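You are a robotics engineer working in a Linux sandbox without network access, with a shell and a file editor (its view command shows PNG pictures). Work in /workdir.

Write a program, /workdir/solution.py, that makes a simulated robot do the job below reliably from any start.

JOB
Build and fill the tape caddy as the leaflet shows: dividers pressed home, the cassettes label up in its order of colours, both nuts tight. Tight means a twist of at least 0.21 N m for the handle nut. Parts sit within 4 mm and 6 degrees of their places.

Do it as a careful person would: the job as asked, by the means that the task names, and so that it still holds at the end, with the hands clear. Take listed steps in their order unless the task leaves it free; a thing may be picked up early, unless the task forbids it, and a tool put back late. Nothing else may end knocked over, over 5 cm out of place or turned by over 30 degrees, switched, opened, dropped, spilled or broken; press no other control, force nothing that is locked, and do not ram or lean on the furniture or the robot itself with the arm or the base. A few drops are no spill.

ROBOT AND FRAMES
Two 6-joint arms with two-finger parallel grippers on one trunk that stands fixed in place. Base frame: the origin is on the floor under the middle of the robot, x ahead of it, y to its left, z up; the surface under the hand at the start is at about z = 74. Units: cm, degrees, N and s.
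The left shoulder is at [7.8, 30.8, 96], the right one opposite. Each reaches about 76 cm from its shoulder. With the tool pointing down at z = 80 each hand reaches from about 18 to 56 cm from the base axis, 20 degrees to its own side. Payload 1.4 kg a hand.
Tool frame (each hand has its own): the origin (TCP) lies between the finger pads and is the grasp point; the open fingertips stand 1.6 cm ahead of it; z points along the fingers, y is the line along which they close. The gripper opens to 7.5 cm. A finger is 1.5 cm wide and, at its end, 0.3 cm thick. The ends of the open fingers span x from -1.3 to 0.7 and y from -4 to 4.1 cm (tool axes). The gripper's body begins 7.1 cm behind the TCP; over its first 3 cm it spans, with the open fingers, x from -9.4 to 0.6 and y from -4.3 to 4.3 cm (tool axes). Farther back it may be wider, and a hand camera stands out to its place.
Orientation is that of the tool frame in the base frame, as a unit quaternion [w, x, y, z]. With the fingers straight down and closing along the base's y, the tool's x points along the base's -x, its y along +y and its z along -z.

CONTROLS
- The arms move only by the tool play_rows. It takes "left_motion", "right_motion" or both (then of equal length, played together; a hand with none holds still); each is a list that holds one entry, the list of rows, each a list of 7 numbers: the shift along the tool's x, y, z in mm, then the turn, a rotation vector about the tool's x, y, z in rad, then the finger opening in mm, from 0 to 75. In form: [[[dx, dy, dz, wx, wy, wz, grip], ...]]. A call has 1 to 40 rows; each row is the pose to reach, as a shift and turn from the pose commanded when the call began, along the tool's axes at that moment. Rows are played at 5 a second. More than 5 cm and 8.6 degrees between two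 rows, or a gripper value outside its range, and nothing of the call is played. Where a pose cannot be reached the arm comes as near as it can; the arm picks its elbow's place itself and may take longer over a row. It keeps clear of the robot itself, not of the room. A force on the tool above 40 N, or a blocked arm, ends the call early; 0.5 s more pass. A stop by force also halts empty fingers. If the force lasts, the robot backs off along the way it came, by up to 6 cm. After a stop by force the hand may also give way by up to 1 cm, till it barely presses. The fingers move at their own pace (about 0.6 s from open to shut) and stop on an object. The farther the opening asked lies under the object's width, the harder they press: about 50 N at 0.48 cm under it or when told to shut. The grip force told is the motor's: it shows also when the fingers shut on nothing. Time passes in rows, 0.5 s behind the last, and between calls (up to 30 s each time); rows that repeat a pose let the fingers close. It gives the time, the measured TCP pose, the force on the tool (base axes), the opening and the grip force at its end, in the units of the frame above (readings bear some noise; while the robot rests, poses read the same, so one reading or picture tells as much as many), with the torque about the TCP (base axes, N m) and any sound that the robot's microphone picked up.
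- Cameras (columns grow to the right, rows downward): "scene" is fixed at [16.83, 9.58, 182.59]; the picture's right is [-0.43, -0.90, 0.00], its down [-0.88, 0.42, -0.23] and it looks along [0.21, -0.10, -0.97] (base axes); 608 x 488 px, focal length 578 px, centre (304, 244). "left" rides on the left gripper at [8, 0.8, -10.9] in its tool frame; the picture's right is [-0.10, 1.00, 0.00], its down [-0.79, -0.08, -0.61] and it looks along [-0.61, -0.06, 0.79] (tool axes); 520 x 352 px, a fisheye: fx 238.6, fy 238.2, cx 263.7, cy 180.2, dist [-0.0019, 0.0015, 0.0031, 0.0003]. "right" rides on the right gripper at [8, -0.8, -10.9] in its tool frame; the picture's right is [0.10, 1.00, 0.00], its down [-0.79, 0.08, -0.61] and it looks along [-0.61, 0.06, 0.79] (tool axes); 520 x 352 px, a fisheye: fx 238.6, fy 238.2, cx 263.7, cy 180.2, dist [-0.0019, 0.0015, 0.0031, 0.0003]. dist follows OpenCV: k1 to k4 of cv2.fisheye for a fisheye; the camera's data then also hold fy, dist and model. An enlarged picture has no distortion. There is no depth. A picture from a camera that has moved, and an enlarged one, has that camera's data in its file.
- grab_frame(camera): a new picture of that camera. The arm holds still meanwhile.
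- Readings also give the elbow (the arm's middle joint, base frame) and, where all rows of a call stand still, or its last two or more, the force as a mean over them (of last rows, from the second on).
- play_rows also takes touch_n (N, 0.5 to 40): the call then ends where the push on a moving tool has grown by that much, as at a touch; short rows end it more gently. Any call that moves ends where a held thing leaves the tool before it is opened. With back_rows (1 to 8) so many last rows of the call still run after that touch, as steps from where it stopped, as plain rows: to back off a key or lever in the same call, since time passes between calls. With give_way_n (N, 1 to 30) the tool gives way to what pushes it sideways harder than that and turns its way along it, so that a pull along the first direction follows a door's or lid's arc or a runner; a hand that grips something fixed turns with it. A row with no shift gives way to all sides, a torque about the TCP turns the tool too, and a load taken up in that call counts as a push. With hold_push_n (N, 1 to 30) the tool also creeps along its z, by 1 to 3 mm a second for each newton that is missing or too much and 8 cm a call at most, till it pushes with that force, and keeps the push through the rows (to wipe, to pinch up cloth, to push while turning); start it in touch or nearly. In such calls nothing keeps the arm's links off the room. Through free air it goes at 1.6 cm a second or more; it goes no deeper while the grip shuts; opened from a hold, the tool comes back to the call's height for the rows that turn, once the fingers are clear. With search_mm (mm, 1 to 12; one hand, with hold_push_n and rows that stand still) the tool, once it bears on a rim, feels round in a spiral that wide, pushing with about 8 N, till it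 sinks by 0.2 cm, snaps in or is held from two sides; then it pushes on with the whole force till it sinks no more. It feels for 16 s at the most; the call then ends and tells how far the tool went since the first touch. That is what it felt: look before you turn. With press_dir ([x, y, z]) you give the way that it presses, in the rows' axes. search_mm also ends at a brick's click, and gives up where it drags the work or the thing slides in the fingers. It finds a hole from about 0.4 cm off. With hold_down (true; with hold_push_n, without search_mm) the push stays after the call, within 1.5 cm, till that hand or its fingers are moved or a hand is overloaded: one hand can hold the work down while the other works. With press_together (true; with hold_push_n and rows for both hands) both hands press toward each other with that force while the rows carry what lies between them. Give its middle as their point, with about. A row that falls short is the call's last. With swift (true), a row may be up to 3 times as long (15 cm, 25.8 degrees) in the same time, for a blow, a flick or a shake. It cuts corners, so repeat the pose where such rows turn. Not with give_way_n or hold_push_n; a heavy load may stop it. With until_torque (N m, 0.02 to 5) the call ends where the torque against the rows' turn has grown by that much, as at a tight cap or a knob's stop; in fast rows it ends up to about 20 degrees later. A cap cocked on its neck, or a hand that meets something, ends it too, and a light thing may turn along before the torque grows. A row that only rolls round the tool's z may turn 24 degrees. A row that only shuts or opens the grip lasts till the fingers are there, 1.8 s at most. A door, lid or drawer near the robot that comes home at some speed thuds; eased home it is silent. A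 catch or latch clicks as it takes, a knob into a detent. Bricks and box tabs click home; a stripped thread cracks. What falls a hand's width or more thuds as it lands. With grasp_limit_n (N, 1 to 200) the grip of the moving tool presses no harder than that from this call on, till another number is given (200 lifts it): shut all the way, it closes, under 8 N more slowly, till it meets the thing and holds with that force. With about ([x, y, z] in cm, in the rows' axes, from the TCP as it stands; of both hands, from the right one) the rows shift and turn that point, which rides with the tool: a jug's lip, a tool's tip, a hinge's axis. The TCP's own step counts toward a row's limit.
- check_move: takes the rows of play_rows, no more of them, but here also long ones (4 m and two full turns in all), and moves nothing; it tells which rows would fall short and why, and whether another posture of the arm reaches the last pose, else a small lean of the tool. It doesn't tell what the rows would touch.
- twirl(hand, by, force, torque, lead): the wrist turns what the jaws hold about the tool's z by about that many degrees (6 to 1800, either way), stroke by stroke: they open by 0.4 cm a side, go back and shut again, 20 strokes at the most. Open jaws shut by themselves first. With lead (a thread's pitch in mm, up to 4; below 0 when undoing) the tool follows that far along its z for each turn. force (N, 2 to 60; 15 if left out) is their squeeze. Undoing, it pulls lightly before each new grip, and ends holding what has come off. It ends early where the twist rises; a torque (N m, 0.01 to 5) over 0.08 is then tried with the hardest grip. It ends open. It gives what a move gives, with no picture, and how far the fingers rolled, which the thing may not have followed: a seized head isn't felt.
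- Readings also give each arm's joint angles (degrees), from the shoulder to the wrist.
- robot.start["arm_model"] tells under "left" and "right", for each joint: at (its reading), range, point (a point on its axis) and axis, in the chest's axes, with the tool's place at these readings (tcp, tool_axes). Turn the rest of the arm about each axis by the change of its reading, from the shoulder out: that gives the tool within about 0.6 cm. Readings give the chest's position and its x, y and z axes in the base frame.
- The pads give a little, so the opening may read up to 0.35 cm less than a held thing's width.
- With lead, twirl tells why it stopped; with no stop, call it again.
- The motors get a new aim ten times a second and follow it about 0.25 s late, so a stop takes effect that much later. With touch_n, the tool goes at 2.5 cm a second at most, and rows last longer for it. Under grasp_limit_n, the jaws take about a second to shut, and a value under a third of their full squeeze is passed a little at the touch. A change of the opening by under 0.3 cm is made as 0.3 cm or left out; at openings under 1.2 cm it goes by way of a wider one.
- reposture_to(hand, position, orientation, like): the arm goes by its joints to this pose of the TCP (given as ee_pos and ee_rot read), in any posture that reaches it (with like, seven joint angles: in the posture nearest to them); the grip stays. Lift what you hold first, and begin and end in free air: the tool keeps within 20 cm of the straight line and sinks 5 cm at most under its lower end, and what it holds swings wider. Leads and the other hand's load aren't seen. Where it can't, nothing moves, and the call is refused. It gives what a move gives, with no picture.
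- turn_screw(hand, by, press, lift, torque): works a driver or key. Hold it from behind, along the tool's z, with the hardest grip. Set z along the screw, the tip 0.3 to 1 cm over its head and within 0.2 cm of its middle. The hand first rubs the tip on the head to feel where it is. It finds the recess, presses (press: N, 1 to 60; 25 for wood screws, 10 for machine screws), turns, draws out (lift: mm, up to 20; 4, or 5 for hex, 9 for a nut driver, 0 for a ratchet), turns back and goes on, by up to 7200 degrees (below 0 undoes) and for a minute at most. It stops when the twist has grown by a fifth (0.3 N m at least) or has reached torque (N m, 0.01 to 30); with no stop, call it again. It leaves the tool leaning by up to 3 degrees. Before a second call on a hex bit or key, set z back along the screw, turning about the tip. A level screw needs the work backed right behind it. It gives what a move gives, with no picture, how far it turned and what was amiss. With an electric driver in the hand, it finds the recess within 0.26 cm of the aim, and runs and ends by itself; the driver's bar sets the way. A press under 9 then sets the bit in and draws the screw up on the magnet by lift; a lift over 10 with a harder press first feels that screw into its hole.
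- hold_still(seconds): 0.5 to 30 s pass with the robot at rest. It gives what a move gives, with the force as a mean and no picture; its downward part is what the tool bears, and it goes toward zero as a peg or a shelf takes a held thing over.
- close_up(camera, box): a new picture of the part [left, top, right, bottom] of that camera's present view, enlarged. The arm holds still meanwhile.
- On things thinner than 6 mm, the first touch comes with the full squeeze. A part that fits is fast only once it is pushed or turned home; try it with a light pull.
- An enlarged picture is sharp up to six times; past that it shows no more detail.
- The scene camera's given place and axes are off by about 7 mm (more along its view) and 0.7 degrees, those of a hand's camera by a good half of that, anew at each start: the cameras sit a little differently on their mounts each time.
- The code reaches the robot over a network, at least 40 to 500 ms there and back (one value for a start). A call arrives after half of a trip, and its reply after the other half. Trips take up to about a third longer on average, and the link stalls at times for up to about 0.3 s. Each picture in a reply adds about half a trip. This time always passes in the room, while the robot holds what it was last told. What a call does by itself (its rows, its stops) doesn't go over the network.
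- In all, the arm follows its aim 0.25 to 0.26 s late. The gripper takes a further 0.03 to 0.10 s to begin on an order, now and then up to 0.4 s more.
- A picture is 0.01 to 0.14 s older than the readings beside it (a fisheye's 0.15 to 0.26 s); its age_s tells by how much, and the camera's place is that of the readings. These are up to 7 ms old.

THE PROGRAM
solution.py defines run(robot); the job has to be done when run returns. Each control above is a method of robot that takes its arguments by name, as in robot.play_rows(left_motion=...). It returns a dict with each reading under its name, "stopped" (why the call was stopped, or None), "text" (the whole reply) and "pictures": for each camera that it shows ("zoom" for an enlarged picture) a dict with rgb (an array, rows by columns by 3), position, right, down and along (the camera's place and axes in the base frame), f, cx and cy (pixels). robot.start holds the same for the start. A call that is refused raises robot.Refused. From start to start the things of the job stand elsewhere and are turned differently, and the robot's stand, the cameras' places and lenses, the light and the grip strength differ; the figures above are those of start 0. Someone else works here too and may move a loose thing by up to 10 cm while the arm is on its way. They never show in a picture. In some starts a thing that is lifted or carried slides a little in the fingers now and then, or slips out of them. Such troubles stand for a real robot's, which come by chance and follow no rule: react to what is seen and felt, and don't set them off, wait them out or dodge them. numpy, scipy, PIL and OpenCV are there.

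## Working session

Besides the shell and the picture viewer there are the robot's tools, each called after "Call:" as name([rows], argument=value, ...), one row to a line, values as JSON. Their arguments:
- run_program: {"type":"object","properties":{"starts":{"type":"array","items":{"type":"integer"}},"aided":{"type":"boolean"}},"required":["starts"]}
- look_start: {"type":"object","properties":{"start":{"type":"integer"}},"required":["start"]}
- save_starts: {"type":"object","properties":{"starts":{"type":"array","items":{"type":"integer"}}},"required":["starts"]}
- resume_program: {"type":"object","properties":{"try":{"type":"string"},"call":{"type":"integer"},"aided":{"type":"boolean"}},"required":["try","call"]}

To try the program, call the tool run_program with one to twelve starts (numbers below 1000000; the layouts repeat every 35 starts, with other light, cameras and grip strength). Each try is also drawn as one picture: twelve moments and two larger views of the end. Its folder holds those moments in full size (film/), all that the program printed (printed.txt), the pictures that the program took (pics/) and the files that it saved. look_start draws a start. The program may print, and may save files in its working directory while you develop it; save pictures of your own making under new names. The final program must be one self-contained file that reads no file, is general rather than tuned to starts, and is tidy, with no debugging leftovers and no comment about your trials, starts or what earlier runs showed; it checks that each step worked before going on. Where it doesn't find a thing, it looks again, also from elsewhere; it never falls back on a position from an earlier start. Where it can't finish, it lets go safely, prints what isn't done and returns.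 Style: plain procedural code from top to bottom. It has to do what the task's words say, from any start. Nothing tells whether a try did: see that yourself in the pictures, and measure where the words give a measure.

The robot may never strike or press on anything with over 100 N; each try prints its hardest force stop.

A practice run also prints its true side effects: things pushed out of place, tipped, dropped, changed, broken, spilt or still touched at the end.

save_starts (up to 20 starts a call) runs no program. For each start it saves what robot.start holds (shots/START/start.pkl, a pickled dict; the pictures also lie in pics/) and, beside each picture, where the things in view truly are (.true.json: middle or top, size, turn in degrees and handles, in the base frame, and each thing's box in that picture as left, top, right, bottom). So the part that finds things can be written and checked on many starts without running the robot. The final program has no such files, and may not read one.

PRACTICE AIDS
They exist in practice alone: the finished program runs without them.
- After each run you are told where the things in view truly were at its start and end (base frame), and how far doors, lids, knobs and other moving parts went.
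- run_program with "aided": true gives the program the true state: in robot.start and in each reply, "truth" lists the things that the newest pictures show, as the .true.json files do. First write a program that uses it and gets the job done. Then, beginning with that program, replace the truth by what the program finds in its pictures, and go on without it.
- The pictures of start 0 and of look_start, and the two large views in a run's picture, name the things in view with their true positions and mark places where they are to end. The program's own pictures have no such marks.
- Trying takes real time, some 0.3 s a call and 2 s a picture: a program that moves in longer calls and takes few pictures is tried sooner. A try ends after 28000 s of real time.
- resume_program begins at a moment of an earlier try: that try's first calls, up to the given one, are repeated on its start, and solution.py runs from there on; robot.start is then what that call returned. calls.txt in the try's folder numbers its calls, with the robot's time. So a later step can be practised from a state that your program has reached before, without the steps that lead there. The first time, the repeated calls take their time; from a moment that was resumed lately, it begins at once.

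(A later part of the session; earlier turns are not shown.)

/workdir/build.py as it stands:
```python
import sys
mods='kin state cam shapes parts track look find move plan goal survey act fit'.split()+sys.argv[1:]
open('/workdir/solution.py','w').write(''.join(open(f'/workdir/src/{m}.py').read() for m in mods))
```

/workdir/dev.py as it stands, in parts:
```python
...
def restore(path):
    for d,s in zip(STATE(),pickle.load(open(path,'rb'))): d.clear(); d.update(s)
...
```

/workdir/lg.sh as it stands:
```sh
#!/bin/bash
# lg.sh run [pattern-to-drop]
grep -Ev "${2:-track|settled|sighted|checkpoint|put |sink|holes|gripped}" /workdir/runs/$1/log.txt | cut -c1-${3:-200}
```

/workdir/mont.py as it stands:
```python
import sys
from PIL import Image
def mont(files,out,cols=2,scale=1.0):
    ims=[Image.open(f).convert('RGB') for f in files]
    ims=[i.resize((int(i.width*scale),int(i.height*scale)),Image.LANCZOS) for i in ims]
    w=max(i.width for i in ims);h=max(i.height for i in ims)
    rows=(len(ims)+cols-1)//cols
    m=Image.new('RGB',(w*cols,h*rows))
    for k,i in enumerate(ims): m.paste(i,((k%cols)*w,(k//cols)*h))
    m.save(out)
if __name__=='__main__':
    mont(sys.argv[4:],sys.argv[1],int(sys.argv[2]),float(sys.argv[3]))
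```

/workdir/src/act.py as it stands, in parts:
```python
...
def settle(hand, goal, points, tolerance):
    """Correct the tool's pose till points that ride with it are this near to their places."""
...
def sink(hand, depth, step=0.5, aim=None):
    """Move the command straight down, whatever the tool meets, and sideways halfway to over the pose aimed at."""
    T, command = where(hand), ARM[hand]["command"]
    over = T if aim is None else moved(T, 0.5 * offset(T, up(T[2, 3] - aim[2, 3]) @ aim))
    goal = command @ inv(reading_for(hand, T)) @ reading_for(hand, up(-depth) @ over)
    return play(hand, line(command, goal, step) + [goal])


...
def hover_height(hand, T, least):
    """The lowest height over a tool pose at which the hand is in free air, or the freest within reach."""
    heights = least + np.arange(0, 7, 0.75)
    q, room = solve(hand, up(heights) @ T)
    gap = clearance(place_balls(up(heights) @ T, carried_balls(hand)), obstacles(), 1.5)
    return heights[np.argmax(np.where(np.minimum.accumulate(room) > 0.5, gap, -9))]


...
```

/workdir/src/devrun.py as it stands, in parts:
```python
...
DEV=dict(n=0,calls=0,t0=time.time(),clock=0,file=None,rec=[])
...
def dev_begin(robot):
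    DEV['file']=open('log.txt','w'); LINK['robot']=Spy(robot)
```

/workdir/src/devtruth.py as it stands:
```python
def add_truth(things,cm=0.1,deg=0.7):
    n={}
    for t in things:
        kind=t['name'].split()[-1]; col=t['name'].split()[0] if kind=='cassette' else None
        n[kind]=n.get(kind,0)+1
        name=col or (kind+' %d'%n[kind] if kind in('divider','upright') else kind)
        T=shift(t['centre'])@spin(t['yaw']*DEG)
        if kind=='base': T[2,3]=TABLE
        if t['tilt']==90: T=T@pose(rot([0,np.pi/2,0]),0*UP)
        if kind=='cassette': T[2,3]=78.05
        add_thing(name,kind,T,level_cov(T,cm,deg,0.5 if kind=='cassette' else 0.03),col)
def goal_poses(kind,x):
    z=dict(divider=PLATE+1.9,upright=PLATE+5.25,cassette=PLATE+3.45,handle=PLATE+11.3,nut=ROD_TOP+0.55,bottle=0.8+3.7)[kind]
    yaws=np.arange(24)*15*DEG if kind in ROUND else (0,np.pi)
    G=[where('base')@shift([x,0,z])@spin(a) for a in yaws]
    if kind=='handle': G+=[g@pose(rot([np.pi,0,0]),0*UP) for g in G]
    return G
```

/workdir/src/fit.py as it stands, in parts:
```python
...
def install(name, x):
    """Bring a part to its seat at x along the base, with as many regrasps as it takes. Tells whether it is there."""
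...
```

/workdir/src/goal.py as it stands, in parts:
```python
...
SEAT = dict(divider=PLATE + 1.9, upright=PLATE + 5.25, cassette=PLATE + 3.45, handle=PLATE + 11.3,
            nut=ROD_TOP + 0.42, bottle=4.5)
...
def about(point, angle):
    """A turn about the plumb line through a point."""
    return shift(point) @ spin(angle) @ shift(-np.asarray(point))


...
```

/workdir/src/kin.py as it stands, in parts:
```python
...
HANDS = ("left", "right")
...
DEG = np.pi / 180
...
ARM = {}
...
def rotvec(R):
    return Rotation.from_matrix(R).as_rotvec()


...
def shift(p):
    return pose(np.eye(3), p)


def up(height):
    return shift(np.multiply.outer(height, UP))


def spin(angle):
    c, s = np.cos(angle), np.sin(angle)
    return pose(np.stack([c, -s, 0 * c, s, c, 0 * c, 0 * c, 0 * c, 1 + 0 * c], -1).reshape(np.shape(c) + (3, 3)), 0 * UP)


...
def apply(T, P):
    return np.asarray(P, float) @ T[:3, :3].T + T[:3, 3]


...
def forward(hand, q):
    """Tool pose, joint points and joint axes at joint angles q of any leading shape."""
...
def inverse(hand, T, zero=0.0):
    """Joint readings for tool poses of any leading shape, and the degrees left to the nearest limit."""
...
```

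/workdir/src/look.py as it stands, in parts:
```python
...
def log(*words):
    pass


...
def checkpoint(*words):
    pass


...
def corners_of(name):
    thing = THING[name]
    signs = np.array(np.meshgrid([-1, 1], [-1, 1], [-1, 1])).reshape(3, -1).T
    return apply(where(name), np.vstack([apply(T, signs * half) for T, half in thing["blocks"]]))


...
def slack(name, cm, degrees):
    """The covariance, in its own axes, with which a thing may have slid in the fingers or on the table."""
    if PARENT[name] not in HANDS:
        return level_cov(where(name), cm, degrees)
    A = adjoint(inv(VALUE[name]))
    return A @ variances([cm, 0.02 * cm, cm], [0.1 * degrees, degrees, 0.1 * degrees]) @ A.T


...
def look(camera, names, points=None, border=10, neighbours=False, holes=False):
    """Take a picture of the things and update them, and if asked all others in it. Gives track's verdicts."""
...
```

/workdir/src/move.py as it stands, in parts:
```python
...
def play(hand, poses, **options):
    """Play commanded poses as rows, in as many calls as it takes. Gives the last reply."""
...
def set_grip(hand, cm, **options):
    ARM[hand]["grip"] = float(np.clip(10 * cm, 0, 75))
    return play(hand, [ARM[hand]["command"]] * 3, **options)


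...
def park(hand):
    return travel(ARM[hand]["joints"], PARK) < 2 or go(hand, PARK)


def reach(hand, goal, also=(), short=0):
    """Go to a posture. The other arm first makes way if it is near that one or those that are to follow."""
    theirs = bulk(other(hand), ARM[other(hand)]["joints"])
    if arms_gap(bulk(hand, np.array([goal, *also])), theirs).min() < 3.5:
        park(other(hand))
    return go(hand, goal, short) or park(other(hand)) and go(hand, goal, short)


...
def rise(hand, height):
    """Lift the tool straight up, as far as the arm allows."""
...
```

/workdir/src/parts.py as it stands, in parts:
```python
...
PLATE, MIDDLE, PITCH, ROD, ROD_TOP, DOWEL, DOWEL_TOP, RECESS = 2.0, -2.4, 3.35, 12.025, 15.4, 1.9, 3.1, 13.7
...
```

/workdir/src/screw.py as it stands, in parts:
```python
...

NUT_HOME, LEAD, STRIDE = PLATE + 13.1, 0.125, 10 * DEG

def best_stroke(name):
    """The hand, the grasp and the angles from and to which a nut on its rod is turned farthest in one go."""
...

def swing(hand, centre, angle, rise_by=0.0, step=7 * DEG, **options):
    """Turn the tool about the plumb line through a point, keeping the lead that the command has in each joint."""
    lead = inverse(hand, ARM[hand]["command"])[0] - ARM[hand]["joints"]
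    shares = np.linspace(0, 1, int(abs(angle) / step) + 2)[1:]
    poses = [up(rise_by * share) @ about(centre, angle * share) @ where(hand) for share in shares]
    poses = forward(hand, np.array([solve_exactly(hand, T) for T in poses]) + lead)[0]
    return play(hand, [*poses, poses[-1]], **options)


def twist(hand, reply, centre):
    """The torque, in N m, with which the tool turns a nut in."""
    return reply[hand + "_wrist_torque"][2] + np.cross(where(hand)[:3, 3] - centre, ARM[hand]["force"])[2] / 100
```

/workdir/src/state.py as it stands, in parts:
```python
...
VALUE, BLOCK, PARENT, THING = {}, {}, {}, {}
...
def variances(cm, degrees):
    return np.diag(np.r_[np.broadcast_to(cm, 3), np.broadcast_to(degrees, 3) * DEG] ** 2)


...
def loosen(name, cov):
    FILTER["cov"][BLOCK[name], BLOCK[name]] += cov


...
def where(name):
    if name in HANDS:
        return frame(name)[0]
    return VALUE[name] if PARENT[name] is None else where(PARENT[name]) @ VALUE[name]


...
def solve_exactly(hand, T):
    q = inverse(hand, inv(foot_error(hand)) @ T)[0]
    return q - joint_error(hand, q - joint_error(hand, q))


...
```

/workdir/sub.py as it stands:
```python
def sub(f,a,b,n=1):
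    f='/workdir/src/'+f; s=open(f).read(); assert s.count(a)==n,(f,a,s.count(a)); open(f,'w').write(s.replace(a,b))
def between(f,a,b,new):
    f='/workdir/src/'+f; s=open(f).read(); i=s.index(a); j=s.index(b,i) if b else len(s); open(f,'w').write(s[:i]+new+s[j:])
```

```bash
cd /workdir && ./lg.sh 021_start0 'holes|track . base|settled|checkpoint|open|track left base|track right base' 170 | awk 'NR<75 || /NUT|turned F|ODD/'; python mont.py v/m.jpg 4 0.6 $(ls runs/021_start0/o*.jpg | tail -8)
```

```text
[1102 0s 1] PLAN nut 1 2.01 [('left', 2.9, [46.2, 13.9, 89.8])]
[1104 1637s 1] track left nut 1 share 0.818 22 surprise 0.709 [-0.5   0.02 -0.03  0.    0.03  0.01] 
[1106 1640s 1] track left nut 1 share 0.952 63 surprise 4.66 [ 0.02 -0.11 -0.02  0.21  0.08 -0.08] 
[1110 1644s 1] track left nut 1 share 0.904 83 surprise 1.79 [ 0.01 -0.05 -0.05  0.06  0.08 -0.  ] 
[1111 1646s 1] gripped nut 1 2.9 2.9
[1113 1649s 1] track left nut 1 share 0.929 56 surprise 0.126 [ 0.02 -0.   -0.02  0.02  0.12 -0.  ] 
[1115 1653s 2] track left nut 1 share 0.893 56 surprise 0.0631 [ 0.01 -0.   -0.02  0.   -0.02 -0.  ] 
[1117 1653s 2] track left nut 1 share 0.875 48 surprise 0.069 [ 0.02 -0.   -0.02 -0.    0.04 -0.  ] 
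[1117 1653s 2] sighted left doubt 0.053 [-0.1   0.06  2.36  0.1   0.72 -0.44]
[1120 1655s 2] track left nut 1 share 0.896 48 surprise 0.0883 [ 0.01  0.   -0.01  0.   -0.07  0.  ] 
[1120 1655s 2] sighted left doubt 0.050 [ 0.09 -0.    1.15  0.16 -0.23 -0.08]
[1121 1655s 2] track scene base share 0.909 44 surprise 2.21 [ 0.01  0.02 -0.02 -0.01  0.01 -0.09] 
[1121 1655s 2] sighted scene doubt 0.049 [ 0.08 -0.    1.15  0.16 -0.26 -0.08]
[1124 1661s 2] track right nut 1 share 0.923 26 surprise 2.14 [-0.05  0.09  0.03  0.03 -0.13  0.02] 
[1124 1661s 2] sighted right doubt 0.026 [ 0.01  0.01  1.18  0.15 -0.17 -0.1 ]
[1126 1664s 2] sink -0.0293 [-2.5  1.8 -0.9] [ 0.6  -0.75  8.97  0.12 -0.18  0.16]
[1127 1665s 2] sink -0.0613 [ 1.  -0.4 -0.1] [-0.46 -0.03  5.87  0.19 -0.05  0.28]
[1128 1666s 2] sink -0.173 [ 1.  -0.3 -1.4] [ 0.1   0.91  2.04 -0.07 -0.35  0.25]
[1129 1667s 2] sink -0.00711 [-0.7 -0.2 -0.7] [ 0.03 -0.66  0.91  0.01 -0.22  0.15]
[1130 1668s 2] sink 0.181 [-1.1  0.5  1.6] [ 0.25 -0.42 -0.18  0.01 -0.22  0.15]
[1131 1670s 2] sink 0.438 [ 1.7 -0.2  8.2] [ 0.09  0.08 -0.58  0.   -0.22  0.26]
[1136 1674s 3] track left nut 1 share 0.794 68 surprise 1.19 [ 0.09 -0.01 -0.03 -0.04 -0.04 -0.01] 
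[1136 1674s 3] sighted left doubt 0.066 [ 0.07  0.01  0.   -0.03 -0.08  0.17]
[1136 1674s 3] FITTED nut 1 False [ 0.67  0.15  0.01 -0.03 -0.08  0.17]
[1136 1674s 3] INSTALL True
[1136 1674s 3] left [-180. -380.]
[1138 1685s 3] True
[1141 1687s 3] track left nut 1 share 0.658 79 surprise 1.76 [-0.05 -0.02  0.03  0.05  0.01  0.05] 
[1141 1687s 3] NUT [-14.41   0.02  15.85] base [46.42 -0.42 74.01] [  0.06   0.   -89.45]
[1143 1691s 3] grip F [-1.56  0.3  -0.14] twist 0.019 lag 0.01 gap 2.93 grip 13.9
[1146 1700s 3] turned F [ 2.3 -1.2  5.8] twist 0.043 lag 0.06 gap 2.93 grip 13.1
[1146 1700s 3] turned -199
[1151 1709s 4] track left nut 1 share 0.846 78 surprise 2.16 [-0.02 -0.02 -0.08  0.1  -0.06  0.04] 
[1151 1709s 4] NUT [-14.41   0.01  15.8 ] base [46.42 -0.43 74.01] [  0.06  -0.   -89.42]
[1153 1713s 4] grip F [-0.1   0.2   0.04] twist -0.010 lag -0.17 gap 2.93 grip 13.3
[1156 1722s 4] turned F [ 1.2 -0.6  1.6] twist 0.050 lag -0.04 gap 2.86 grip 12.6
[1156 1722s 4] turned -199
[1161 1731s 4] track left nut 1 share 0.812 80 surprise 1.78 [-0.07 -0.   -0.12 -0.01  0.19 -0.03] 
[1161 1731s 4] NUT [-14.41   0.01  15.75] base [46.42 -0.43 74.01] [  0.05  -0.   -89.41]
[1163 1736s 4] grip F [-0.18  0.55 -0.18] twist -0.000 lag -0.10 gap 2.95 grip 7.5
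[1165 1743s 4] turned F [ 2.8 -1.9  4.9] twist 0.079 lag -0.11 gap 2.95 grip 7.8
[1165 1743s 4] turned -200
[1170 1752s 4] track left nut 1 share 0.821 78 surprise 2.96 [-0.06 -0.08 -0.1   0.04 -0.03 -0.1 ] 
[1170 1752s 4] NUT [-14.41   0.01  15.69] base [46.41 -0.43 74.01] [  0.05  -0.   -89.4 ]
[1172 1757s 4] grip F [ 0.99 -0.1   1.11] twist -0.029 lag -0.08 gap 2.93 grip 12.7
[1174 1764s 4] turned F [ 1.2 -1.7  2.4] twist 0.039 lag -0.05 gap 2.90 grip 11.6
[1174 1764s 4] turned -199
[1179 1773s 4] track left nut 1 share 0.696 79 surprise 3.16 [-0.04 -0.04 -0.16 -0.06  0.09 -0.06] 
[1179 1773s 4] NUT [-14.41   0.01  15.6 ] base [46.41 -0.43 74.01] [  0.05  -0.   -89.4 ]
[1181 1778s 4] grip F [ 0.32 -0.15  0.16] twist 0.030 lag 0.01 gap 2.88 grip 13.7
[1183 1786s 4] turned F [ 2.2 -1.6  4.6] twist 0.072 lag -0.02 gap 2.86 grip 12.6
[1183 1786s 4] turned -199
[1188 1794s 4] track left nut 1 share 0.8 80 surprise 2.9 [-0.08 -0.06 -0.12 -0.14  0.26 -0.08] 
[1188 1794s 4] NUT [-14.41   0.01  15.54] base [46.41 -0.43 74.01] [  0.05  -0.   -89.4 ]
[1190 1799s 4] grip F [ 0.45 -0.29 -0.3 ] twist 0.011 lag -0.12 gap 2.95 grip 8.8
[1192 1806s 5] turned F [ 2.1 -1.4  3.3] twist 0.010 lag -0.09 gap 2.97 grip 8.3
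[1192 1806s 5] turned -200
[1197 1816s 5] track left nut 1 share 0.75 80 surprise 2.34 [-0.05 -0.04 -0.13 -0.03  0.12 -0.06] 
[1197 1816s 5] NUT [-14.41   0.    15.47] base [46.41 -0.43 74.01] [  0.05   0.   -89.39]
[1198 1819s 5] grip F [ 0.08  0.22 -0.23] twist -0.010 lag -0.09 gap 2.93 grip 8.1
[1200 1827s 5] turned F [ 0.9 -0.3  1.4] twist 0.031 lag -0.03 gap 2.86 grip 13.4
[1200 1827s 5] turned -200
[1205 1836s 5] track left nut 1 share 0.812 80 surprise 2.83 [-0.04 -0.03 -0.15 -0.11  0.23 -0.05] 
[1205 1836s 5] NUT [-14.41  -0.    15.39] base [46.41 -0.43 74.01] [  0.05   0.   -89.39]
[1207 1840s 5] grip F [-0.32 -0.11 -0.26] twist -0.020 lag -0.10 gap 2.95 grip 9.0
[1209 1848s 5] turned F [-1.2 -0.5  0.2] twist 0.020 lag -0.08 gap 2.95 grip 9.0
[1209 1848s 5] turned -199
[1214 1857s 5] track left nut 1 share 0.835 79 surprise 1.02 [-0.01 -0.05 -0.07 -0.03  0.08 -0.05] 
[1214 1857s 5] NUT [-14.4   -0.    15.35] base [46.41 -0.43 74.01] [  0.05   0.   -89.39]
[1216 1861s 5] grip F [-0.05  0.15  0.76] twist -0.020 lag 0.04 gap 2.93 grip 9.1
[1218 1869s 5] turned F [ 0.6 -0.9  2.7] twist -0.030 lag 0.02 gap 2.86 grip 14.1
[1218 1869s 5] turned -200
[1223 1878s 5] track left nut 1 share 0.812 80 surprise 2.46 [-0.04  0.02 -0.16 -0.04  0.21 -0.02] 
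[1223 1878s 5] NUT [-14.41  -0.    15.27] base [46.41 -0.43 74.01] [  0.05   0.   -89.39]
[1227 1890s 5] turned F [ 2.6 -1.   2.2] twist 0.049 lag -0.10 gap 2.95 grip 8.6
[1232 1899s 5] NUT [-14.4   -0.01  15.2 ] base [46.41 -0.43 74.01] [  0.05   0.   -89.39]
[1235 1910s 6] turned F [ 2.9 -1.6  2. ] twist 0.142 lag -0.04 gap 2.86 grip 13.9
[1240 1919s 6] NUT [-14.41  -0.01  15.16] base [46.41 -0.43 74.01] [  0.05   0.   -89.38]
[1244 1934s 6] turned F [ 2.1 -1.8  2. ] twist 0.040 lag -0.11 gap 2.90 grip 12.4
[1249 1943s 6] NUT [-14.41  -0.01  15.1 ] base [46.41 -0.43 74.01] [  0.05   0.   -89.38]
[1253 1958s 6] turned F [ 1.2 -2.   1.3] twist 0.038 lag -0.08 gap 2.90 grip 11.3
[1258 1967s 6] NUT [-14.42  -0.01  15.04] base [46.41 -0.43 74.01] [  0.05   0.   -89.38]
[1261 1981s 6] turned F [-2.1  0.2 -2.9] twist 0.020 lag -0.10 gap 2.90 grip 11.2
[1266 1990s 6] NUT [-14.42  -0.01  15.01] base [46.41 -0.43 74.01] [  0.05   0.   -89.38]
[1270 2005s 6] turned F [ 1.1 -1.4  2.8] twist 0.028 lag -0.12 gap 2.93 grip 10.7
[1275 2014s 7] NUT [-14.42  -0.01  15.  ] base [46.41 -0.43 74.01] [  0.05   0.   -89.38]
[1279 2029s 7] turned F [ 0.  -0.4 -0.5] twist 0.090 lag -0.06 gap 2.93 grip 10.6
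```

View /workdir/v/m.jpg

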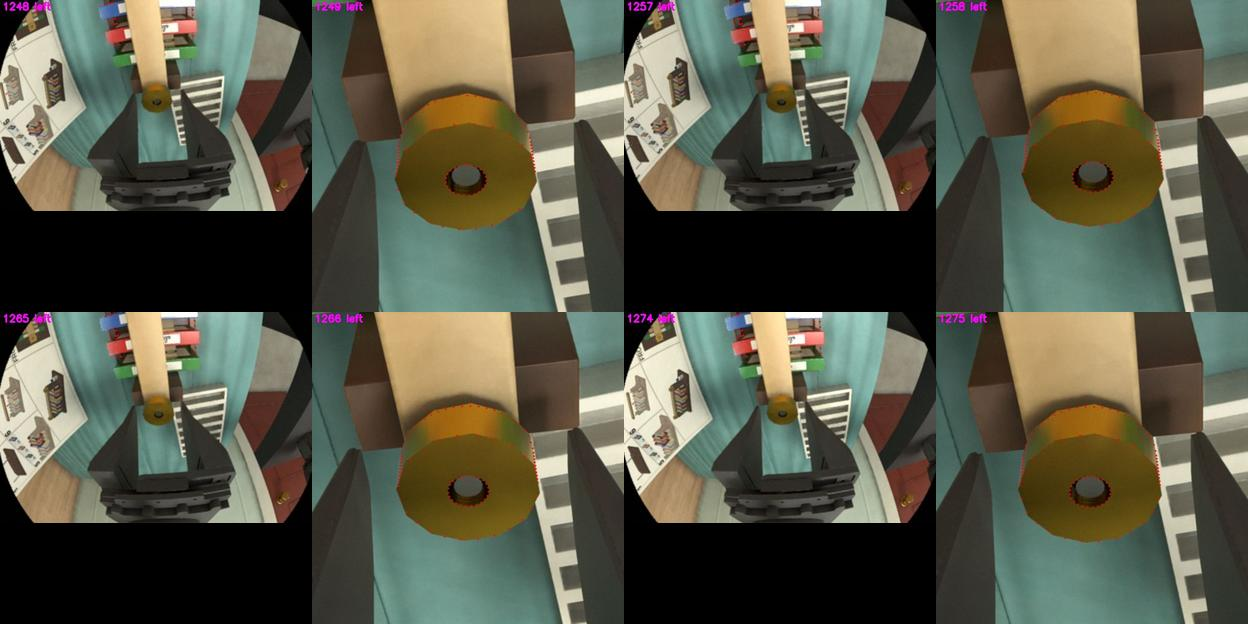

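```bash
cd /workdir && cat > src/exp11.py <<'E'
def tell(tag,hand,r,centre,T0):
    log(tag,'F',ARM[hand]['force'],'twist %.3f'%twist(hand,r,centre),'turned %.1f'%np.degrees(rotvec(where(hand)[:3,:3]@T0[:3,:3].T)[2]),'lead',np.degrees(inverse(hand, ARM[hand]["command"])[0] - ARM[hand]["joints"]), 'gap %.2f grip %.1f'%(ARM[hand]['gap'],r[hand+'_grip_force']))
def run(robot):
    dev_begin(robot); restore('/workdir/runs/021_start0/state1279.pkl')
    try:
        name='nut 1'; x=MIDDLE-ROD; hand='left'; VALUE[name][2,3]=15.1
        for force,steps in ((20,14),(200,30)):
            set_grip(hand,4.6); centre=where(name)[:3,3]
            swing(hand,centre,(150 if force==20 else 40)*DEG)
            T=where(hand); T=shift(centre-apply(T,[0,0,1.0]))@T
            settle(hand,T,np.array([(0,-2,1.5),(0,2,1.5)]),0.1)
            r=set_grip(hand,0,grasp_limit_n=force); T0=where(hand); tell('grip',hand,r,centre,T0)
            for k in range(steps):
                r=swing(hand,centre,-2*DEG); tell('step',hand,r,centre,T0)
                if k%5==4:
                    loosen('base',slack('base',0.1,1)); look('scene',['base']); look(hand,[name],border=20)
                    log('base',where('base')[:3,3],np.degrees(rotvec(where('base')[:3,:3])))
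    except Exception: log(traceback.format_exc())
E
python build.py screw devrun exp11
```

```text
(no output)
```

Call:
resume_program(try="021_start0", call=1279)

```text
start 0: the program ran to its end; ended at 2104 s after 70 calls; force stops 0; side effects: tc nut2 is still touched; picture: runs/022_start0/film.png
truly, at the start (base frame, cm): caddy base middle [45.0, -1.0, 81.7], turned -90.0 degrees; caddy upright middle [44.5, -25.1, 79.2], turned -116.0 degrees; caddy upright middle [44.5, -33.1, 79.2], turned -112.0 degrees; caddy handle middle [32.9, -5.9, 74.8], turned 80.0 degrees; head cleaner bottle middle [31.7, -24.2, 77.7], turned -170.0 degrees; green cassette middle [36.6, 28.6, 78.0], turned -83.0 degrees; red cassette middle [35.3, 38.4, 78.0], turned -83.0 degrees; blue cassette middle [37.4, 22.0, 78.0], turned -83.0 degrees; yellow cassette middle [36.1, 31.8, 78.0], turned -83.0 degrees; purple cassette middle [34.9, 41.6, 78.0], turned -83.0 degrees; orange cassette middle [37.0, 25.3, 78.0], turned -83.0 degrees; black cassette middle [35.7, 35.1, 78.0], turned -83.0 degrees; tape divider middle [38.0, -24.4, 74.7], turned 0.0 degrees; tape divider middle [54.5, -38.0, 74.7], turned 166.0 degrees; tape divider middle [31.2, -31.5, 74.7], turned -102.0 degrees; tape divider middle [57.1, 4.8, 74.7], turned 44.0 degrees
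truly, at the end (base frame, cm): caddy base middle [45.4, -0.9, 81.7], turned -89.0 degrees; caddy upright middle [45.6, -10.6, 81.2], turned -89.0 degrees; caddy upright middle [45.2, 13.5, 81.2], turned -89.0 degrees; caddy handle middle [45.4, 1.4, 87.3], turned 91.0 degrees; head cleaner bottle middle [31.7, -24.2, 77.7], turned -170.0 degrees; green cassette middle [45.1, 11.6, 79.4], turned -89.0 degrees; red cassette middle [45.2, 8.1, 79.4], turned -89.0 degrees; blue cassette middle [45.3, 4.9, 79.4], turned -89.0 degrees; yellow cassette middle [45.2, 1.5, 79.4], turned -89.0 degrees; purple cassette middle [45.3, -1.9, 79.4], turned -89.0 degrees; orange cassette middle [45.3, -5.1, 79.4], turned -89.0 degrees; black cassette middle [45.4, -8.5, 79.4], turned -89.0 degrees; tape divider middle [45.2, 9.8, 77.9], turned -88.0 degrees; tape divider middle [45.5, -6.9, 77.9], turned -89.0 degrees; tape divider middle [45.3, 6.5, 77.9], turned -89.0 degrees; tape divider middle [45.3, 3.1, 77.9], turned -89.0 degrees
```

```bash
cd /workdir && ./lg.sh 022_start0 'track|settled' 190
```

```text
[1284 2040s 1] grip F [-0.45 -0.12 -0.15] twist -0.000 turned 0.0 lead [-0.07 -0.34  0.38  0.22 -0.11  0.22] gap 2.88 grip 18.5
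[1285 2041s 1] step F [ 0.1 -0.9 -0.4] twist 0.001 turned -1.3 lead [-0.09 -0.3   0.32  0.19 -0.12 -0.47] gap 2.86 grip 18.3
[1286 2042s 1] step F [-0.6 -0.4 -0.1] twist 0.030 turned -2.9 lead [-0.05 -0.14  0.1   0.39 -0.27 -0.89] gap 2.86 grip 18.2
[1287 2043s 1] step F [-0.4 -1.2 -0.7] twist 0.140 turned -4.4 lead [-0.13 -0.44  0.61 -0.04 -0.32 -1.42] gap 2.86 grip 18.2
[1288 2044s 1] step F [ 2.9 -0.7  3.1] twist 0.204 turned -6.2 lead [-0.07 -0.34  0.42  0.16 -0.3  -1.68] gap 2.86 grip 17.9
[1289 2045s 1] step F [2.1 0.  1.5] twist 0.243 turned -7.7 lead [-0.01 -0.22  0.27  0.3  -0.29 -2.07] gap 2.86 grip 17.4
[1291 2045s 1] base [46.38 -0.49 74.01] [  0.05   0.02 -89.33]
[1292 2047s 1] step F [-0.4  0.6  0.7] twist 0.220 turned -9.6 lead [-0.06 -0.37  0.55  0.07 -0.4  -2.21] gap 2.86 grip 18.0
[1293 2048s 1] step F [-3.4  1.9  0. ] twist 0.207 turned -11.9 lead [ 0.01 -0.49  0.68 -0.02 -0.26 -1.9 ] gap 2.86 grip 17.8
[1294 2050s 1] step F [ 1.6 -0.5  0.1] twist 0.222 turned -13.6 lead [ 0.05 -0.29  0.43  0.21 -0.14 -2.09] gap 2.88 grip 18.6
[1295 2051s 1] step F [-1.2  0.4 -0.7] twist 0.199 turned -16.1 lead [-0.07 -0.65  1.08 -0.29 -0.45 -1.78] gap 2.88 grip 19.3
[1296 2052s 1] step F [ 1.6 -0.2  0.3] twist 0.172 turned -18.2 lead [ 0.04 -0.41  0.67  0.08 -0.07 -1.57] gap 2.90 grip 20.5
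[1298 2052s 1] base [46.38 -0.5  74.01] [  0.06   0.04 -89.3 ]
[1299 2054s 1] step F [-2.5  1.  -0.2] twist 0.156 turned -20.6 lead [-0.1  -0.31  0.51  0.26 -0.3  -1.27] gap 2.90 grip 20.6
[1300 2055s 1] step F [-1.3  1.9 -0.2] twist 0.167 turned -22.5 lead [-0.09 -0.32  0.52  0.21 -0.32 -1.4 ] gap 2.93 grip 20.5
[1301 2056s 1] step F [ 2.3 -1.2  2.6] twist 0.114 turned -24.7 lead [-0.05 -0.74  1.26 -0.35 -0.24 -1.18] gap 2.93 grip 20.6
[1302 2057s 1] step F [ 2.9 -0.8  1.7] twist 0.134 turned -26.7 lead [-0.09 -0.37  0.68  0.15 -0.42 -1.26] gap 2.93 grip 20.4
[1307 2065s 1] grip F [-1.52  0.66  0.41] twist 0.019 turned 0.0 lead [-0.21 -0.5   1.08 -0.51 -0.1  -0.05] gap 2.88 grip 50.3
[1308 2066s 1] step F [-2.8  1.1  0.3] twist 0.177 turned -0.3 lead [-0.11 -0.41  0.89 -0.59 -0.   -1.72] gap 2.88 grip 50.1
[1309 2067s 1] step F [-1.9  0.7  0.2] twist 0.258 turned -1.8 lead [-0.12 -0.54  1.1  -0.89  0.01 -2.21] gap 2.88 grip 49.8
[1310 2068s 1] step F [-2.5  1.3 -0.6] twist 0.326 turned -3.5 lead [-0.12 -0.57  1.19 -0.99  0.02 -2.49] gap 2.88 grip 49.9
[1311 2069s 1] step F [-1.3 -0.6  0.1] twist 0.340 turned -5.1 lead [ 0.05 -0.38  0.86 -0.75  0.2  -2.79] gap 2.88 grip 49.7
[1312 2070s 1] step F [-1.6  0.2 -0.4] twist 0.369 turned -7.1 lead [ 0.04 -0.39  0.89 -0.72  0.13 -2.82] gap 2.88 grip 50.2
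[1314 2070s 2] base [46.38 -0.49 74.01] [  0.06   0.05 -89.32]
[1315 2072s 2] step F [-1.5 -0.7 -0.5] twist 0.350 turned -9.7 lead [ 0.09 -0.44  0.99 -0.64  0.15 -2.2 ] gap 2.88 grip 50.4
[1316 2074s 2] step F [-1.8 -0.8  0.1] twist 0.320 turned -11.4 lead [ 0.12 -0.32  0.8  -0.45  0.17 -2.43] gap 2.88 grip 49.8
[1317 2075s 2] step F [ 1.4 -1.3  1.7] twist 0.222 turned -13.9 lead [ 0.08 -0.06  0.4  -0.02  0.21 -2.06] gap 2.88 grip 49.9
[1318 2076s 2] step F [-2.4  1.3 -0.4] twist 0.187 turned -16.4 lead [ 0.04 -0.68  1.42 -0.77  0.16 -1.58] gap 2.88 grip 50.5
[1319 2077s 2] step F [ 1.9 -0.5  3.4] twist 0.182 turned -18.5 lead [ 0.01 -0.33  0.86 -0.25  0.05 -1.55] gap 2.86 grip 50.1
[1321 2077s 2] base [46.38 -0.5  74.01] [  0.07   0.07 -89.31]
[1322 2079s 2] step F [-0.9  0.1  0.3] twist 0.120 turned -20.7 lead [-0.01 -0.36  0.92 -0.23 -0.03 -1.3 ] gap 2.86 grip 50.0
[1323 2080s 2] step F [-1.7 -0.5  0.4] twist 0.130 turned -23.0 lead [-0.02 -0.61  1.33 -0.5  -0.13 -1.07] gap 2.84 grip 50.2
[1324 2081s 2] step F [-1.4  0.4 -0.8] twist 0.170 turned -24.4 lead [ 0.04 -0.55  1.28 -0.47 -0.21 -1.61] gap 2.82 grip 50.2
[1325 2082s 2] step F [ 2.4 -0.8  6.4] twist 0.240 turned -25.9 lead [-0.02 -0.25  0.82 -0.07 -0.42 -2.14] gap 2.82 grip 49.8
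[1326 2084s 2] step F [-2.3  0.8  1. ] twist 0.370 turned -27.3 lead [ 0.07 -0.51  1.23 -0.47 -0.33 -2.65] gap 2.82 grip 50.1
[1328 2084s 2] base [46.38 -0.5  74.01] [  0.07   0.09 -89.3 ]
[1329 2086s 2] step F [-1.4  0.2  0.5] twist 0.400 turned -29.1 lead [ 0.03 -0.51  1.27 -0.53 -0.51 -2.95] gap 2.82 grip 49.8
[1330 2087s 2] step F [-1.4  0.3  0.5] twist 0.490 turned -30.7 lead [ 0.04 -0.46  1.18 -0.45 -0.59 -3.3 ] gap 2.82 grip 50.2
[1331 2088s 2] step F [-1.9  0.5  0.3] twist 0.560 turned -32.4 lead [ 0.13 -0.41  1.1  -0.35 -0.42 -3.48] gap 2.82 grip 50.5
[1332 2089s 2] step F [-2.1  1.3  0.3] twist 0.541 turned -34.3 lead [ 0.13 -0.35  1.03 -0.28 -0.5  -3.63] gap 2.82 grip 50.1
[1333 2090s 2] step F [-1.9  0.3  0.1] twist 0.570 turned -36.0 lead [ 0.17 -0.54  1.35 -0.56 -0.48 -3.86] gap 2.84 grip 49.7
[1335 2090s 2] base [46.38 -0.5  74.01] [  0.09   0.1  -89.31]
[1336 2092s 2] step F [-3.2  1.5  0.6] twist 0.552 turned -37.9 lead [ 0.19 -0.6   1.46 -0.66 -0.51 -4.01] gap 2.84 grip 49.9
[1337 2093s 2] step F [-0.6  0.7  0.7] twist 0.510 turned -40.2 lead [ 0.18 -0.58  1.42 -0.63 -0.42 -3.71] gap 2.86 grip 50.2
[1338 2094s 2] step F [-1.1 -0.6 -0.3] twist 0.430 turned -42.6 lead [ 0.14 -0.81  1.8  -0.96 -0.5  -3.35] gap 2.86 grip 50.1
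[1339 2096s 2] step F [ 1.2 -1.   2.8] twist 0.450 turned -45.0 lead [ 0.21 -0.56  1.41 -0.62 -0.24 -2.88] gap 2.88 grip 50.5
[1340 2097s 2] step F [-2.4  1.9 -0.2] twist 0.398 turned -47.5 lead [-0.   -0.68  1.62 -0.82 -0.48 -2.58] gap 2.88 grip 49.5
[1342 2097s 2] base [46.38 -0.5  74.  ] [  0.09   0.11 -89.32]
[1343 2099s 2] step F [-0.7  1.   0.3] twist 0.309 turned -49.5 lead [ 0.1  -0.49  1.29 -0.53 -0.34 -2.54] gap 2.88 grip 49.8
[1344 2100s 2] step F [ 2.2 -0.2  3.3] twist 0.260 turned -52.0 lead [ 0.04 -0.12  0.65 -0.08 -0.44 -2.08] gap 2.88 grip 50.4
[1345 2101s 2] step F [-0.9 -0.9  1.3] twist 0.241 turned -54.1 lead [ 0.16 -0.41  1.15 -0.56 -0.13 -1.91] gap 2.88 grip 50.1
[1346 2102s 2] step F [ 0.8 -0.5  2. ] twist 0.261 turned -56.4 lead [ 0.1  -0.26  0.92 -0.28 -0.23 -1.69] gap 2.88 grip 49.9
[1347 2103s 2] step F [ 3.4 -1.9  5.3] twist 0.182 turned -59.2 lead [ 0.03 -0.3   0.91 -0.16 -0.29 -1.02] gap 2.86 grip 50.4
[1349 2103s 2] base [46.38 -0.5  74.  ] [  0.08   0.11 -89.31]
```

```bash
cd /workdir && python - <<'E'
from sub import *
between('screw.py','def swing(',None,'''def swing(hand, centre, angle):
    """Turn the tool about the plumb line through a point, keeping the lead that the command has in each joint.
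    While the fingers are shut, it sinks with the thread."""
    lead = inverse(hand, ARM[hand]["command"])[0] - ARM[hand]["joints"]
    climb = LEAD / (2 * np.pi) * (ARM[hand]["grip"] == 0)
    poses = [up(climb * a) @ about(centre, a) @ where(hand) for a in np.linspace(0, angle, int(abs(angle) / (7 * DEG)) + 2)]
    poses = forward(hand, np.array([solve_exactly(hand, T) for T in poses[1:]]) + lead)[0]
    return play(hand, [*poses, poses[-1]])


def wrench(hand, centre, span):
    """Turn a nut on in small steps with the hardest grip, unless it proves free.
    Gives the highest twist felt, in N m, and the angle turned."""
    set_grip(hand, 0, grasp_limit_n=200)
    peak, turned = 0.0, 0.0
    while peak < TIGHT and turned < min(span, (9 if peak < 0.12 else 70) * DEG):
        reply = swing(hand, centre, -2.5 * DEG)
        twist = reply[hand + "_wrist_torque"][2] + np.cross(where(hand)[:3, 3] - centre, ARM[hand]["force"])[2] / 100
        peak, turned = max(peak, twist), turned + 2.5 * DEG
        log("twist", twist, ARM[hand]["force"], reply.get("heard"))
    return peak, turned


def tighten(name):
    """Run a nut that sits on its rod down, stroke by stroke, and pull it tight. Tells whether it is."""
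    stroke = best_stroke(name)
    if stroke is None:
        return False
    hand, G, first, last = stroke
    tips, tight, pulls = np.array([(0, s * 2.3, 1.5) for s in (-1, 1)]), False, 0

    def tool(angle):
        return where("base") @ shift(VALUE[name][:3, 3]) @ spin(angle) @ G

    ARM[hand]["grip"], planned, top = 46.0, tool(first), VALUE[name][2, 3]
    hover = up(hover_height(hand, planned, 1.5)) @ planned
    if not reach(hand, solve_exactly(hand, hover), [solve_exactly(hand, tool(a)) for a in np.linspace(first, last, 5)]):
        return False
    settle(hand, hover, tips, 0.25)
    for turns in np.arange(0, 12, (first - last) / (2 * np.pi)):
        loosen(name, variances([0.01, 0.01, 0.08], 0.1))
        loosen("base", slack("base", 0.03, 0.1))
        look(hand, ["base"], corners_of(name), 200)
        gone, height = look(hand, [name], border=20)[name] is False, VALUE[name][2, 3]
        log("NUT", turns, VALUE[name][:3, 3], where("base")[:3, 3])
        if gone or np.linalg.norm((tool(first) - planned)[:2, 3]) > 1 or height > max(top - LEAD * (turns - 3) / 2, NUT_HOME + 0.3):
            break
        settle(hand, tool(first), tips, 0.13)
        centre, peak, turned = where(name)[:3, 3], 0, 0
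        if height < NUT_HOME + 0.22:
            peak, turned = wrench(hand, centre, first - last)
            pulls += peak > 0.28
            tight = peak > TIGHT or pulls > 2
        if peak < 0.2:
            set_grip(hand, 0, grasp_limit_n=18)
            if height > SEAT["nut"] - 0.2:
                sink(hand, 0.15)
            swing(hand, centre, last - first + turned)
        set_grip(hand, 4.6)
        if tight:
            break
        swing(hand, centre, first - last if peak < 0.2 else turned)
    rise(hand, hover_height(hand, where(hand), 2.5))
    return tight
''')
sub('screw.py','NUT_HOME, LEAD, STRIDE = PLATE + 13.1, 0.125, 10 * DEG','NUT_HOME, LEAD, STRIDE, TIGHT = PLATE + 13.1, 0.125, 10 * DEG, 0.36')
sub('../build.py','act fit','act fit screw')
sub('../dev.py','act fit','act fit screw')
E
cat > src/exp12.py <<'E'
def run(robot):
    dev_begin(robot); restore('/workdir/runs/021_start0/state1136.pkl'); DEV['dump']=1
    try:
        log('TIGHT',tighten('nut 1')); checkpoint()
        log('INSTALL',install('nut 2',MIDDLE+ROD)); checkpoint()
        log('TIGHT',tighten('nut 2')); checkpoint()
        log('INSTALL',install('bottle',RECESS)); checkpoint()
        for h in HANDS: park(h)
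    except Exception: log(traceback.format_exc())
E
python build.py devrun exp12
```

```text
(no output)
```

Call:
resume_program(try="021_start0", call=1136)

```text
start 0: the program ran to its end; ended at 2346 s after 348 calls; force stops 0; side effects: none; picture: runs/023_start0/film.png
truly, at the start (base frame, cm): caddy base middle [45.0, -1.0, 81.7], turned -90.0 degrees; caddy upright middle [44.5, -25.1, 79.2], turned -116.0 degrees; caddy upright middle [44.5, -33.1, 79.2], turned -112.0 degrees; caddy handle middle [32.9, -5.9, 74.8], turned 80.0 degrees; head cleaner bottle middle [31.7, -24.2, 77.7], turned -170.0 degrees; green cassette middle [36.6, 28.6, 78.0], turned -83.0 degrees; red cassette middle [35.3, 38.4, 78.0], turned -83.0 degrees; blue cassette middle [37.4, 22.0, 78.0], turned -83.0 degrees; yellow cassette middle [36.1, 31.8, 78.0], turned -83.0 degrees; purple cassette middle [34.9, 41.6, 78.0], turned -83.0 degrees; orange cassette middle [37.0, 25.3, 78.0], turned -83.0 degrees; black cassette middle [35.7, 35.1, 78.0], turned -83.0 degrees; tape divider middle [38.0, -24.4, 74.7], turned 0.0 degrees; tape divider middle [54.5, -38.0, 74.7], turned 166.0 degrees; tape divider middle [31.2, -31.5, 74.7], turned -102.0 degrees; tape divider middle [57.1, 4.8, 74.7], turned 44.0 degrees
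truly, at the end (base frame, cm): caddy base middle [45.4, -0.9, 81.7], turned -89.0 degrees; caddy upright middle [45.6, -10.6, 81.2], turned -89.0 degrees; caddy upright middle [45.2, 13.5, 81.2], turned -89.0 degrees; caddy handle middle [45.4, 1.4, 87.3], turned 91.0 degrees; head cleaner bottle middle [45.5, -14.6, 78.4], turned -6.0 degrees; green cassette middle [45.1, 11.6, 79.4], turned -89.0 degrees; red cassette middle [45.2, 8.1, 79.4], turned -89.0 degrees; blue cassette middle [45.3, 4.9, 79.4], turned -89.0 degrees; yellow cassette middle [45.2, 1.5, 79.4], turned -89.0 degrees; purple cassette middle [45.3, -1.9, 79.4], turned -89.0 degrees; orange cassette middle [45.4, -5.1, 79.4], turned -89.0 degrees; black cassette middle [45.4, -8.5, 79.4], turned -89.0 degrees; tape divider middle [45.2, 9.8, 77.9], turned -88.0 degrees; tape divider middle [45.5, -6.9, 77.9], turned -89.0 degrees; tape divider middle [45.3, 6.5, 77.9], turned -89.0 degrees; tape divider middle [45.4, 3.1, 77.9], turned -89.0 degrees
```

```bash
cd /workdir && ./lg.sh 023_start0 'track|settled|checkpoint' 150 | awk '/twist/{printf "%s ", $5; t=1; next} {if(t){print ""; t=0}; print}'
```

```text
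[1139 1682s 1] NUT 0 [-14.39   0.05  15.76] [46.41 -0.42 74.01]
[1151 1708s 2] NUT 0.556 [-14.41   0.01  15.76] [46.38 -0.43 74.01]
[1161 1730s 2] NUT 1.11 [-14.41   0.02  15.66] [46.38 -0.44 74.01]
[1170 1751s 2] NUT 1.67 [-14.41   0.02  15.63] [46.38 -0.44 74.01]
[1180 1773s 2] NUT 2.22 [-14.42   0.02  15.57] [46.37 -0.43 74.01]
[1188 1793s 2] NUT 2.78 [-14.42   0.02  15.47] [46.37 -0.43 74.01]
[1197 1814s 3] NUT 3.33 [-14.41   0.02  15.39] [46.37 -0.46 74.01]
[1207 1837s 3] NUT 3.89 [-14.42   0.02  15.3 ] [46.37 -0.44 74.01]
0.0804 0.0471 0.017 0.00152 
[1220 1862s 3] NUT 4.44 [-14.42   0.02  15.25] [46.37 -0.44 74.01]
0.0243 0.052 0.0055 -0.0148 
[1235 1889s 3] NUT 5 [-14.42   0.02  15.14] [46.37 -0.44 74.01]
0.0397 0.0481 0.0572 0.00663 
[1248 1913s 4] NUT 5.56 [-14.42   0.02  15.08] [46.36 -0.43 74.01]
0.0289 0.0526 0.0274 -0.000775 
[1262 1939s 4] NUT 6.11 [-14.42   0.02  14.99] [46.36 -0.42 74.01]
0.13 0.216 0.239 0.316 0.354 0.351 0.369 
[1273 1954s 4] TIGHT True
[1273 1954s 5] PLAN nut 2 2.23 [('right', 2.9, [46.5, -10.0, 89.8])]
[1283 1972s 6] gripped nut 2 2.9 2.9
[1289 1978s 6] sighted right doubt 0.063 [-0.03  0.25  2.58  0.61  0.2   0.21]
[1293 1981s 6] sighted right doubt 0.057 [ 0.07 -0.07  1.49 -0.33 -0.16  0.16]
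[1294 1981s 6] sighted scene doubt 0.056 [ 0.07 -0.07  1.48 -0.34 -0.15  0.12]
[1297 1988s 7] sighted left doubt 0.053 [-0.04 -0.08  1.58 -0.31  0.1   0.16]
[1302 1995s 7] sink 0.255 [-0.7  0.5  0.4] [ 0.44 -0.69  7.55 -0.05 -0.15 -0.06]
[1303 1996s 7] sink 0.235 [-0.4  0.2  0. ] [ 0.35  0.26  4.54  0.04 -0.1  -0.12]
[1304 1997s 7] sink 0.175 [ 0.3 -0.3  0.1] [ 0.15  0.31  1.13  0.01 -0.08 -0.05]
[1305 1998s 7] sink 0.364 [-1.7 -0.7  2.8] [ 0.54  0.38  0.22  0.01 -0.08 -0.05]
[1306 2000s 7] sink 0.614 [ 1.6 -1.4  9.9] [ 0.76  0.57 -0.26  0.13 -0.41  0.06]
[1311 2005s 7] sighted right doubt 0.070 [-0.01  0.01  0.05 -0.24 -0.06 -0.  ]
[1311 2005s 7] FITTED nut 2 False [-0.09  0.14  0.5  -0.24 -0.06 -0.  ]
[1311 2005s 7] INSTALL True
[1315 2014s 8] NUT 0 [ 9.61  0.02 15.88] [46.42 -0.54 74.01]
[1326 2040s 8] NUT 0.556 [ 9.63  0.02 15.84] [46.43 -0.56 74.01]
[1336 2062s 8] NUT 1.11 [ 9.63  0.02 15.77] [46.45 -0.58 74.01]
[1345 2083s 8] NUT 1.67 [ 9.63  0.01 15.69] [46.47 -0.6  74.01]
[1354 2104s 9] NUT 2.22 [ 9.63  0.01 15.66] [46.49 -0.6  74.01]
[1364 2127s 9] NUT 2.78 [ 9.63 -0.   15.57] [46.49 -0.62 74.01]
[1373 2148s 9] NUT 3.33 [ 9.62 -0.01 15.51] [46.5  -0.62 74.01]
[1382 2169s 9] NUT 3.89 [ 9.62 -0.01 15.42] [46.52 -0.63 74.01]
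[1390 2189s 10] NUT 4.44 [ 9.62 -0.01 15.37] [46.51 -0.62 74.01]
[1399 2210s 10] NUT 5 [ 9.62 -0.01 15.3 ] [46.52 -0.62 74.01]
0.0392 0.0293 0.0406 0.07 
[1412 2235s 10] NUT 5.56 [ 9.63 -0.02 15.22] [46.53 -0.63 74.01]
0.0116 0.0437 -0.0373 0.0236 
[1426 2261s 10] NUT 6.11 [ 9.63 -0.02 15.17] [46.53 -0.63 74.01]
0.259 0.32 0.3 0.232 0.14 0.0994 0.109 0.21 0.29 0.34 0.409 
[1441 2280s 10] TIGHT True
[1441 2280s 11] PLAN bottle 1.57 [('right', 3.0, [46.7, -14.3, 78.5])]
[1452 2296s 11] gripped bottle 2.86 3
[1459 2308s 11] sighted right doubt 0.047 [ 0.42 -0.    4.26  0.17 -1.    0.31]
[1463 2312s 12] sighted right doubt 0.053 [ 0.    0.06  1.68 -0.21  0.   -0.01]
[1464 2312s 12] sighted scene doubt 0.032 [ 0.03  0.05  1.66 -0.23  0.07 -0.03]
[1467 2319s 12] sighted left doubt 0.034 [ 0.02  0.09  1.69 -0.23  0.22 -0.15]
[1471 2324s 12] sink 0.124 [-1.2 -0.1  0.5] [-0.51 -0.62 14.28 -0.2   0.22  0.02]
[1472 2325s 12] sink 0.181 [-0.1 -1.1  0.5] [-0.72  0.47 12.03  0.16 -0.07  0.1 ]
[1473 2326s 12] sink 0.192 [0.4 0.2 0.4] [ 0.13  0.01  9.32  0.16 -0.07  0.02]
[1474 2328s 12] sink 0.173 [-1.7 -0.1 -0.1] [-0.65 -0.04  6.3   0.25 -0.01  0.11]
[1475 2329s 12] sink 0.243 [0.4 0.3 0.2] [ 0.03  0.15  3.99  0.16 -0.07  0.03]
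[1476 2330s 12] sink 0.123 [-2.   0.  -0.7] [ 0.4  -0.34 -0.2  -0.16 -0.01 -0.03]
[1477 2331s 12] sink 0.342 [-1.9 -0.6  4.3] [-0.61 -0.37 -1.   -0.13  0.14  0.04]
[1482 2336s 12] sighted right doubt 0.090 [-0.07 -0.03 -0.03  0.46 -0.11  0.05]
[1482 2336s 12] FITTED bottle False [-0.74 -0.26 -0.3   0.46 -0.11  0.05]
[1482 2336s 12] INSTALL True
```

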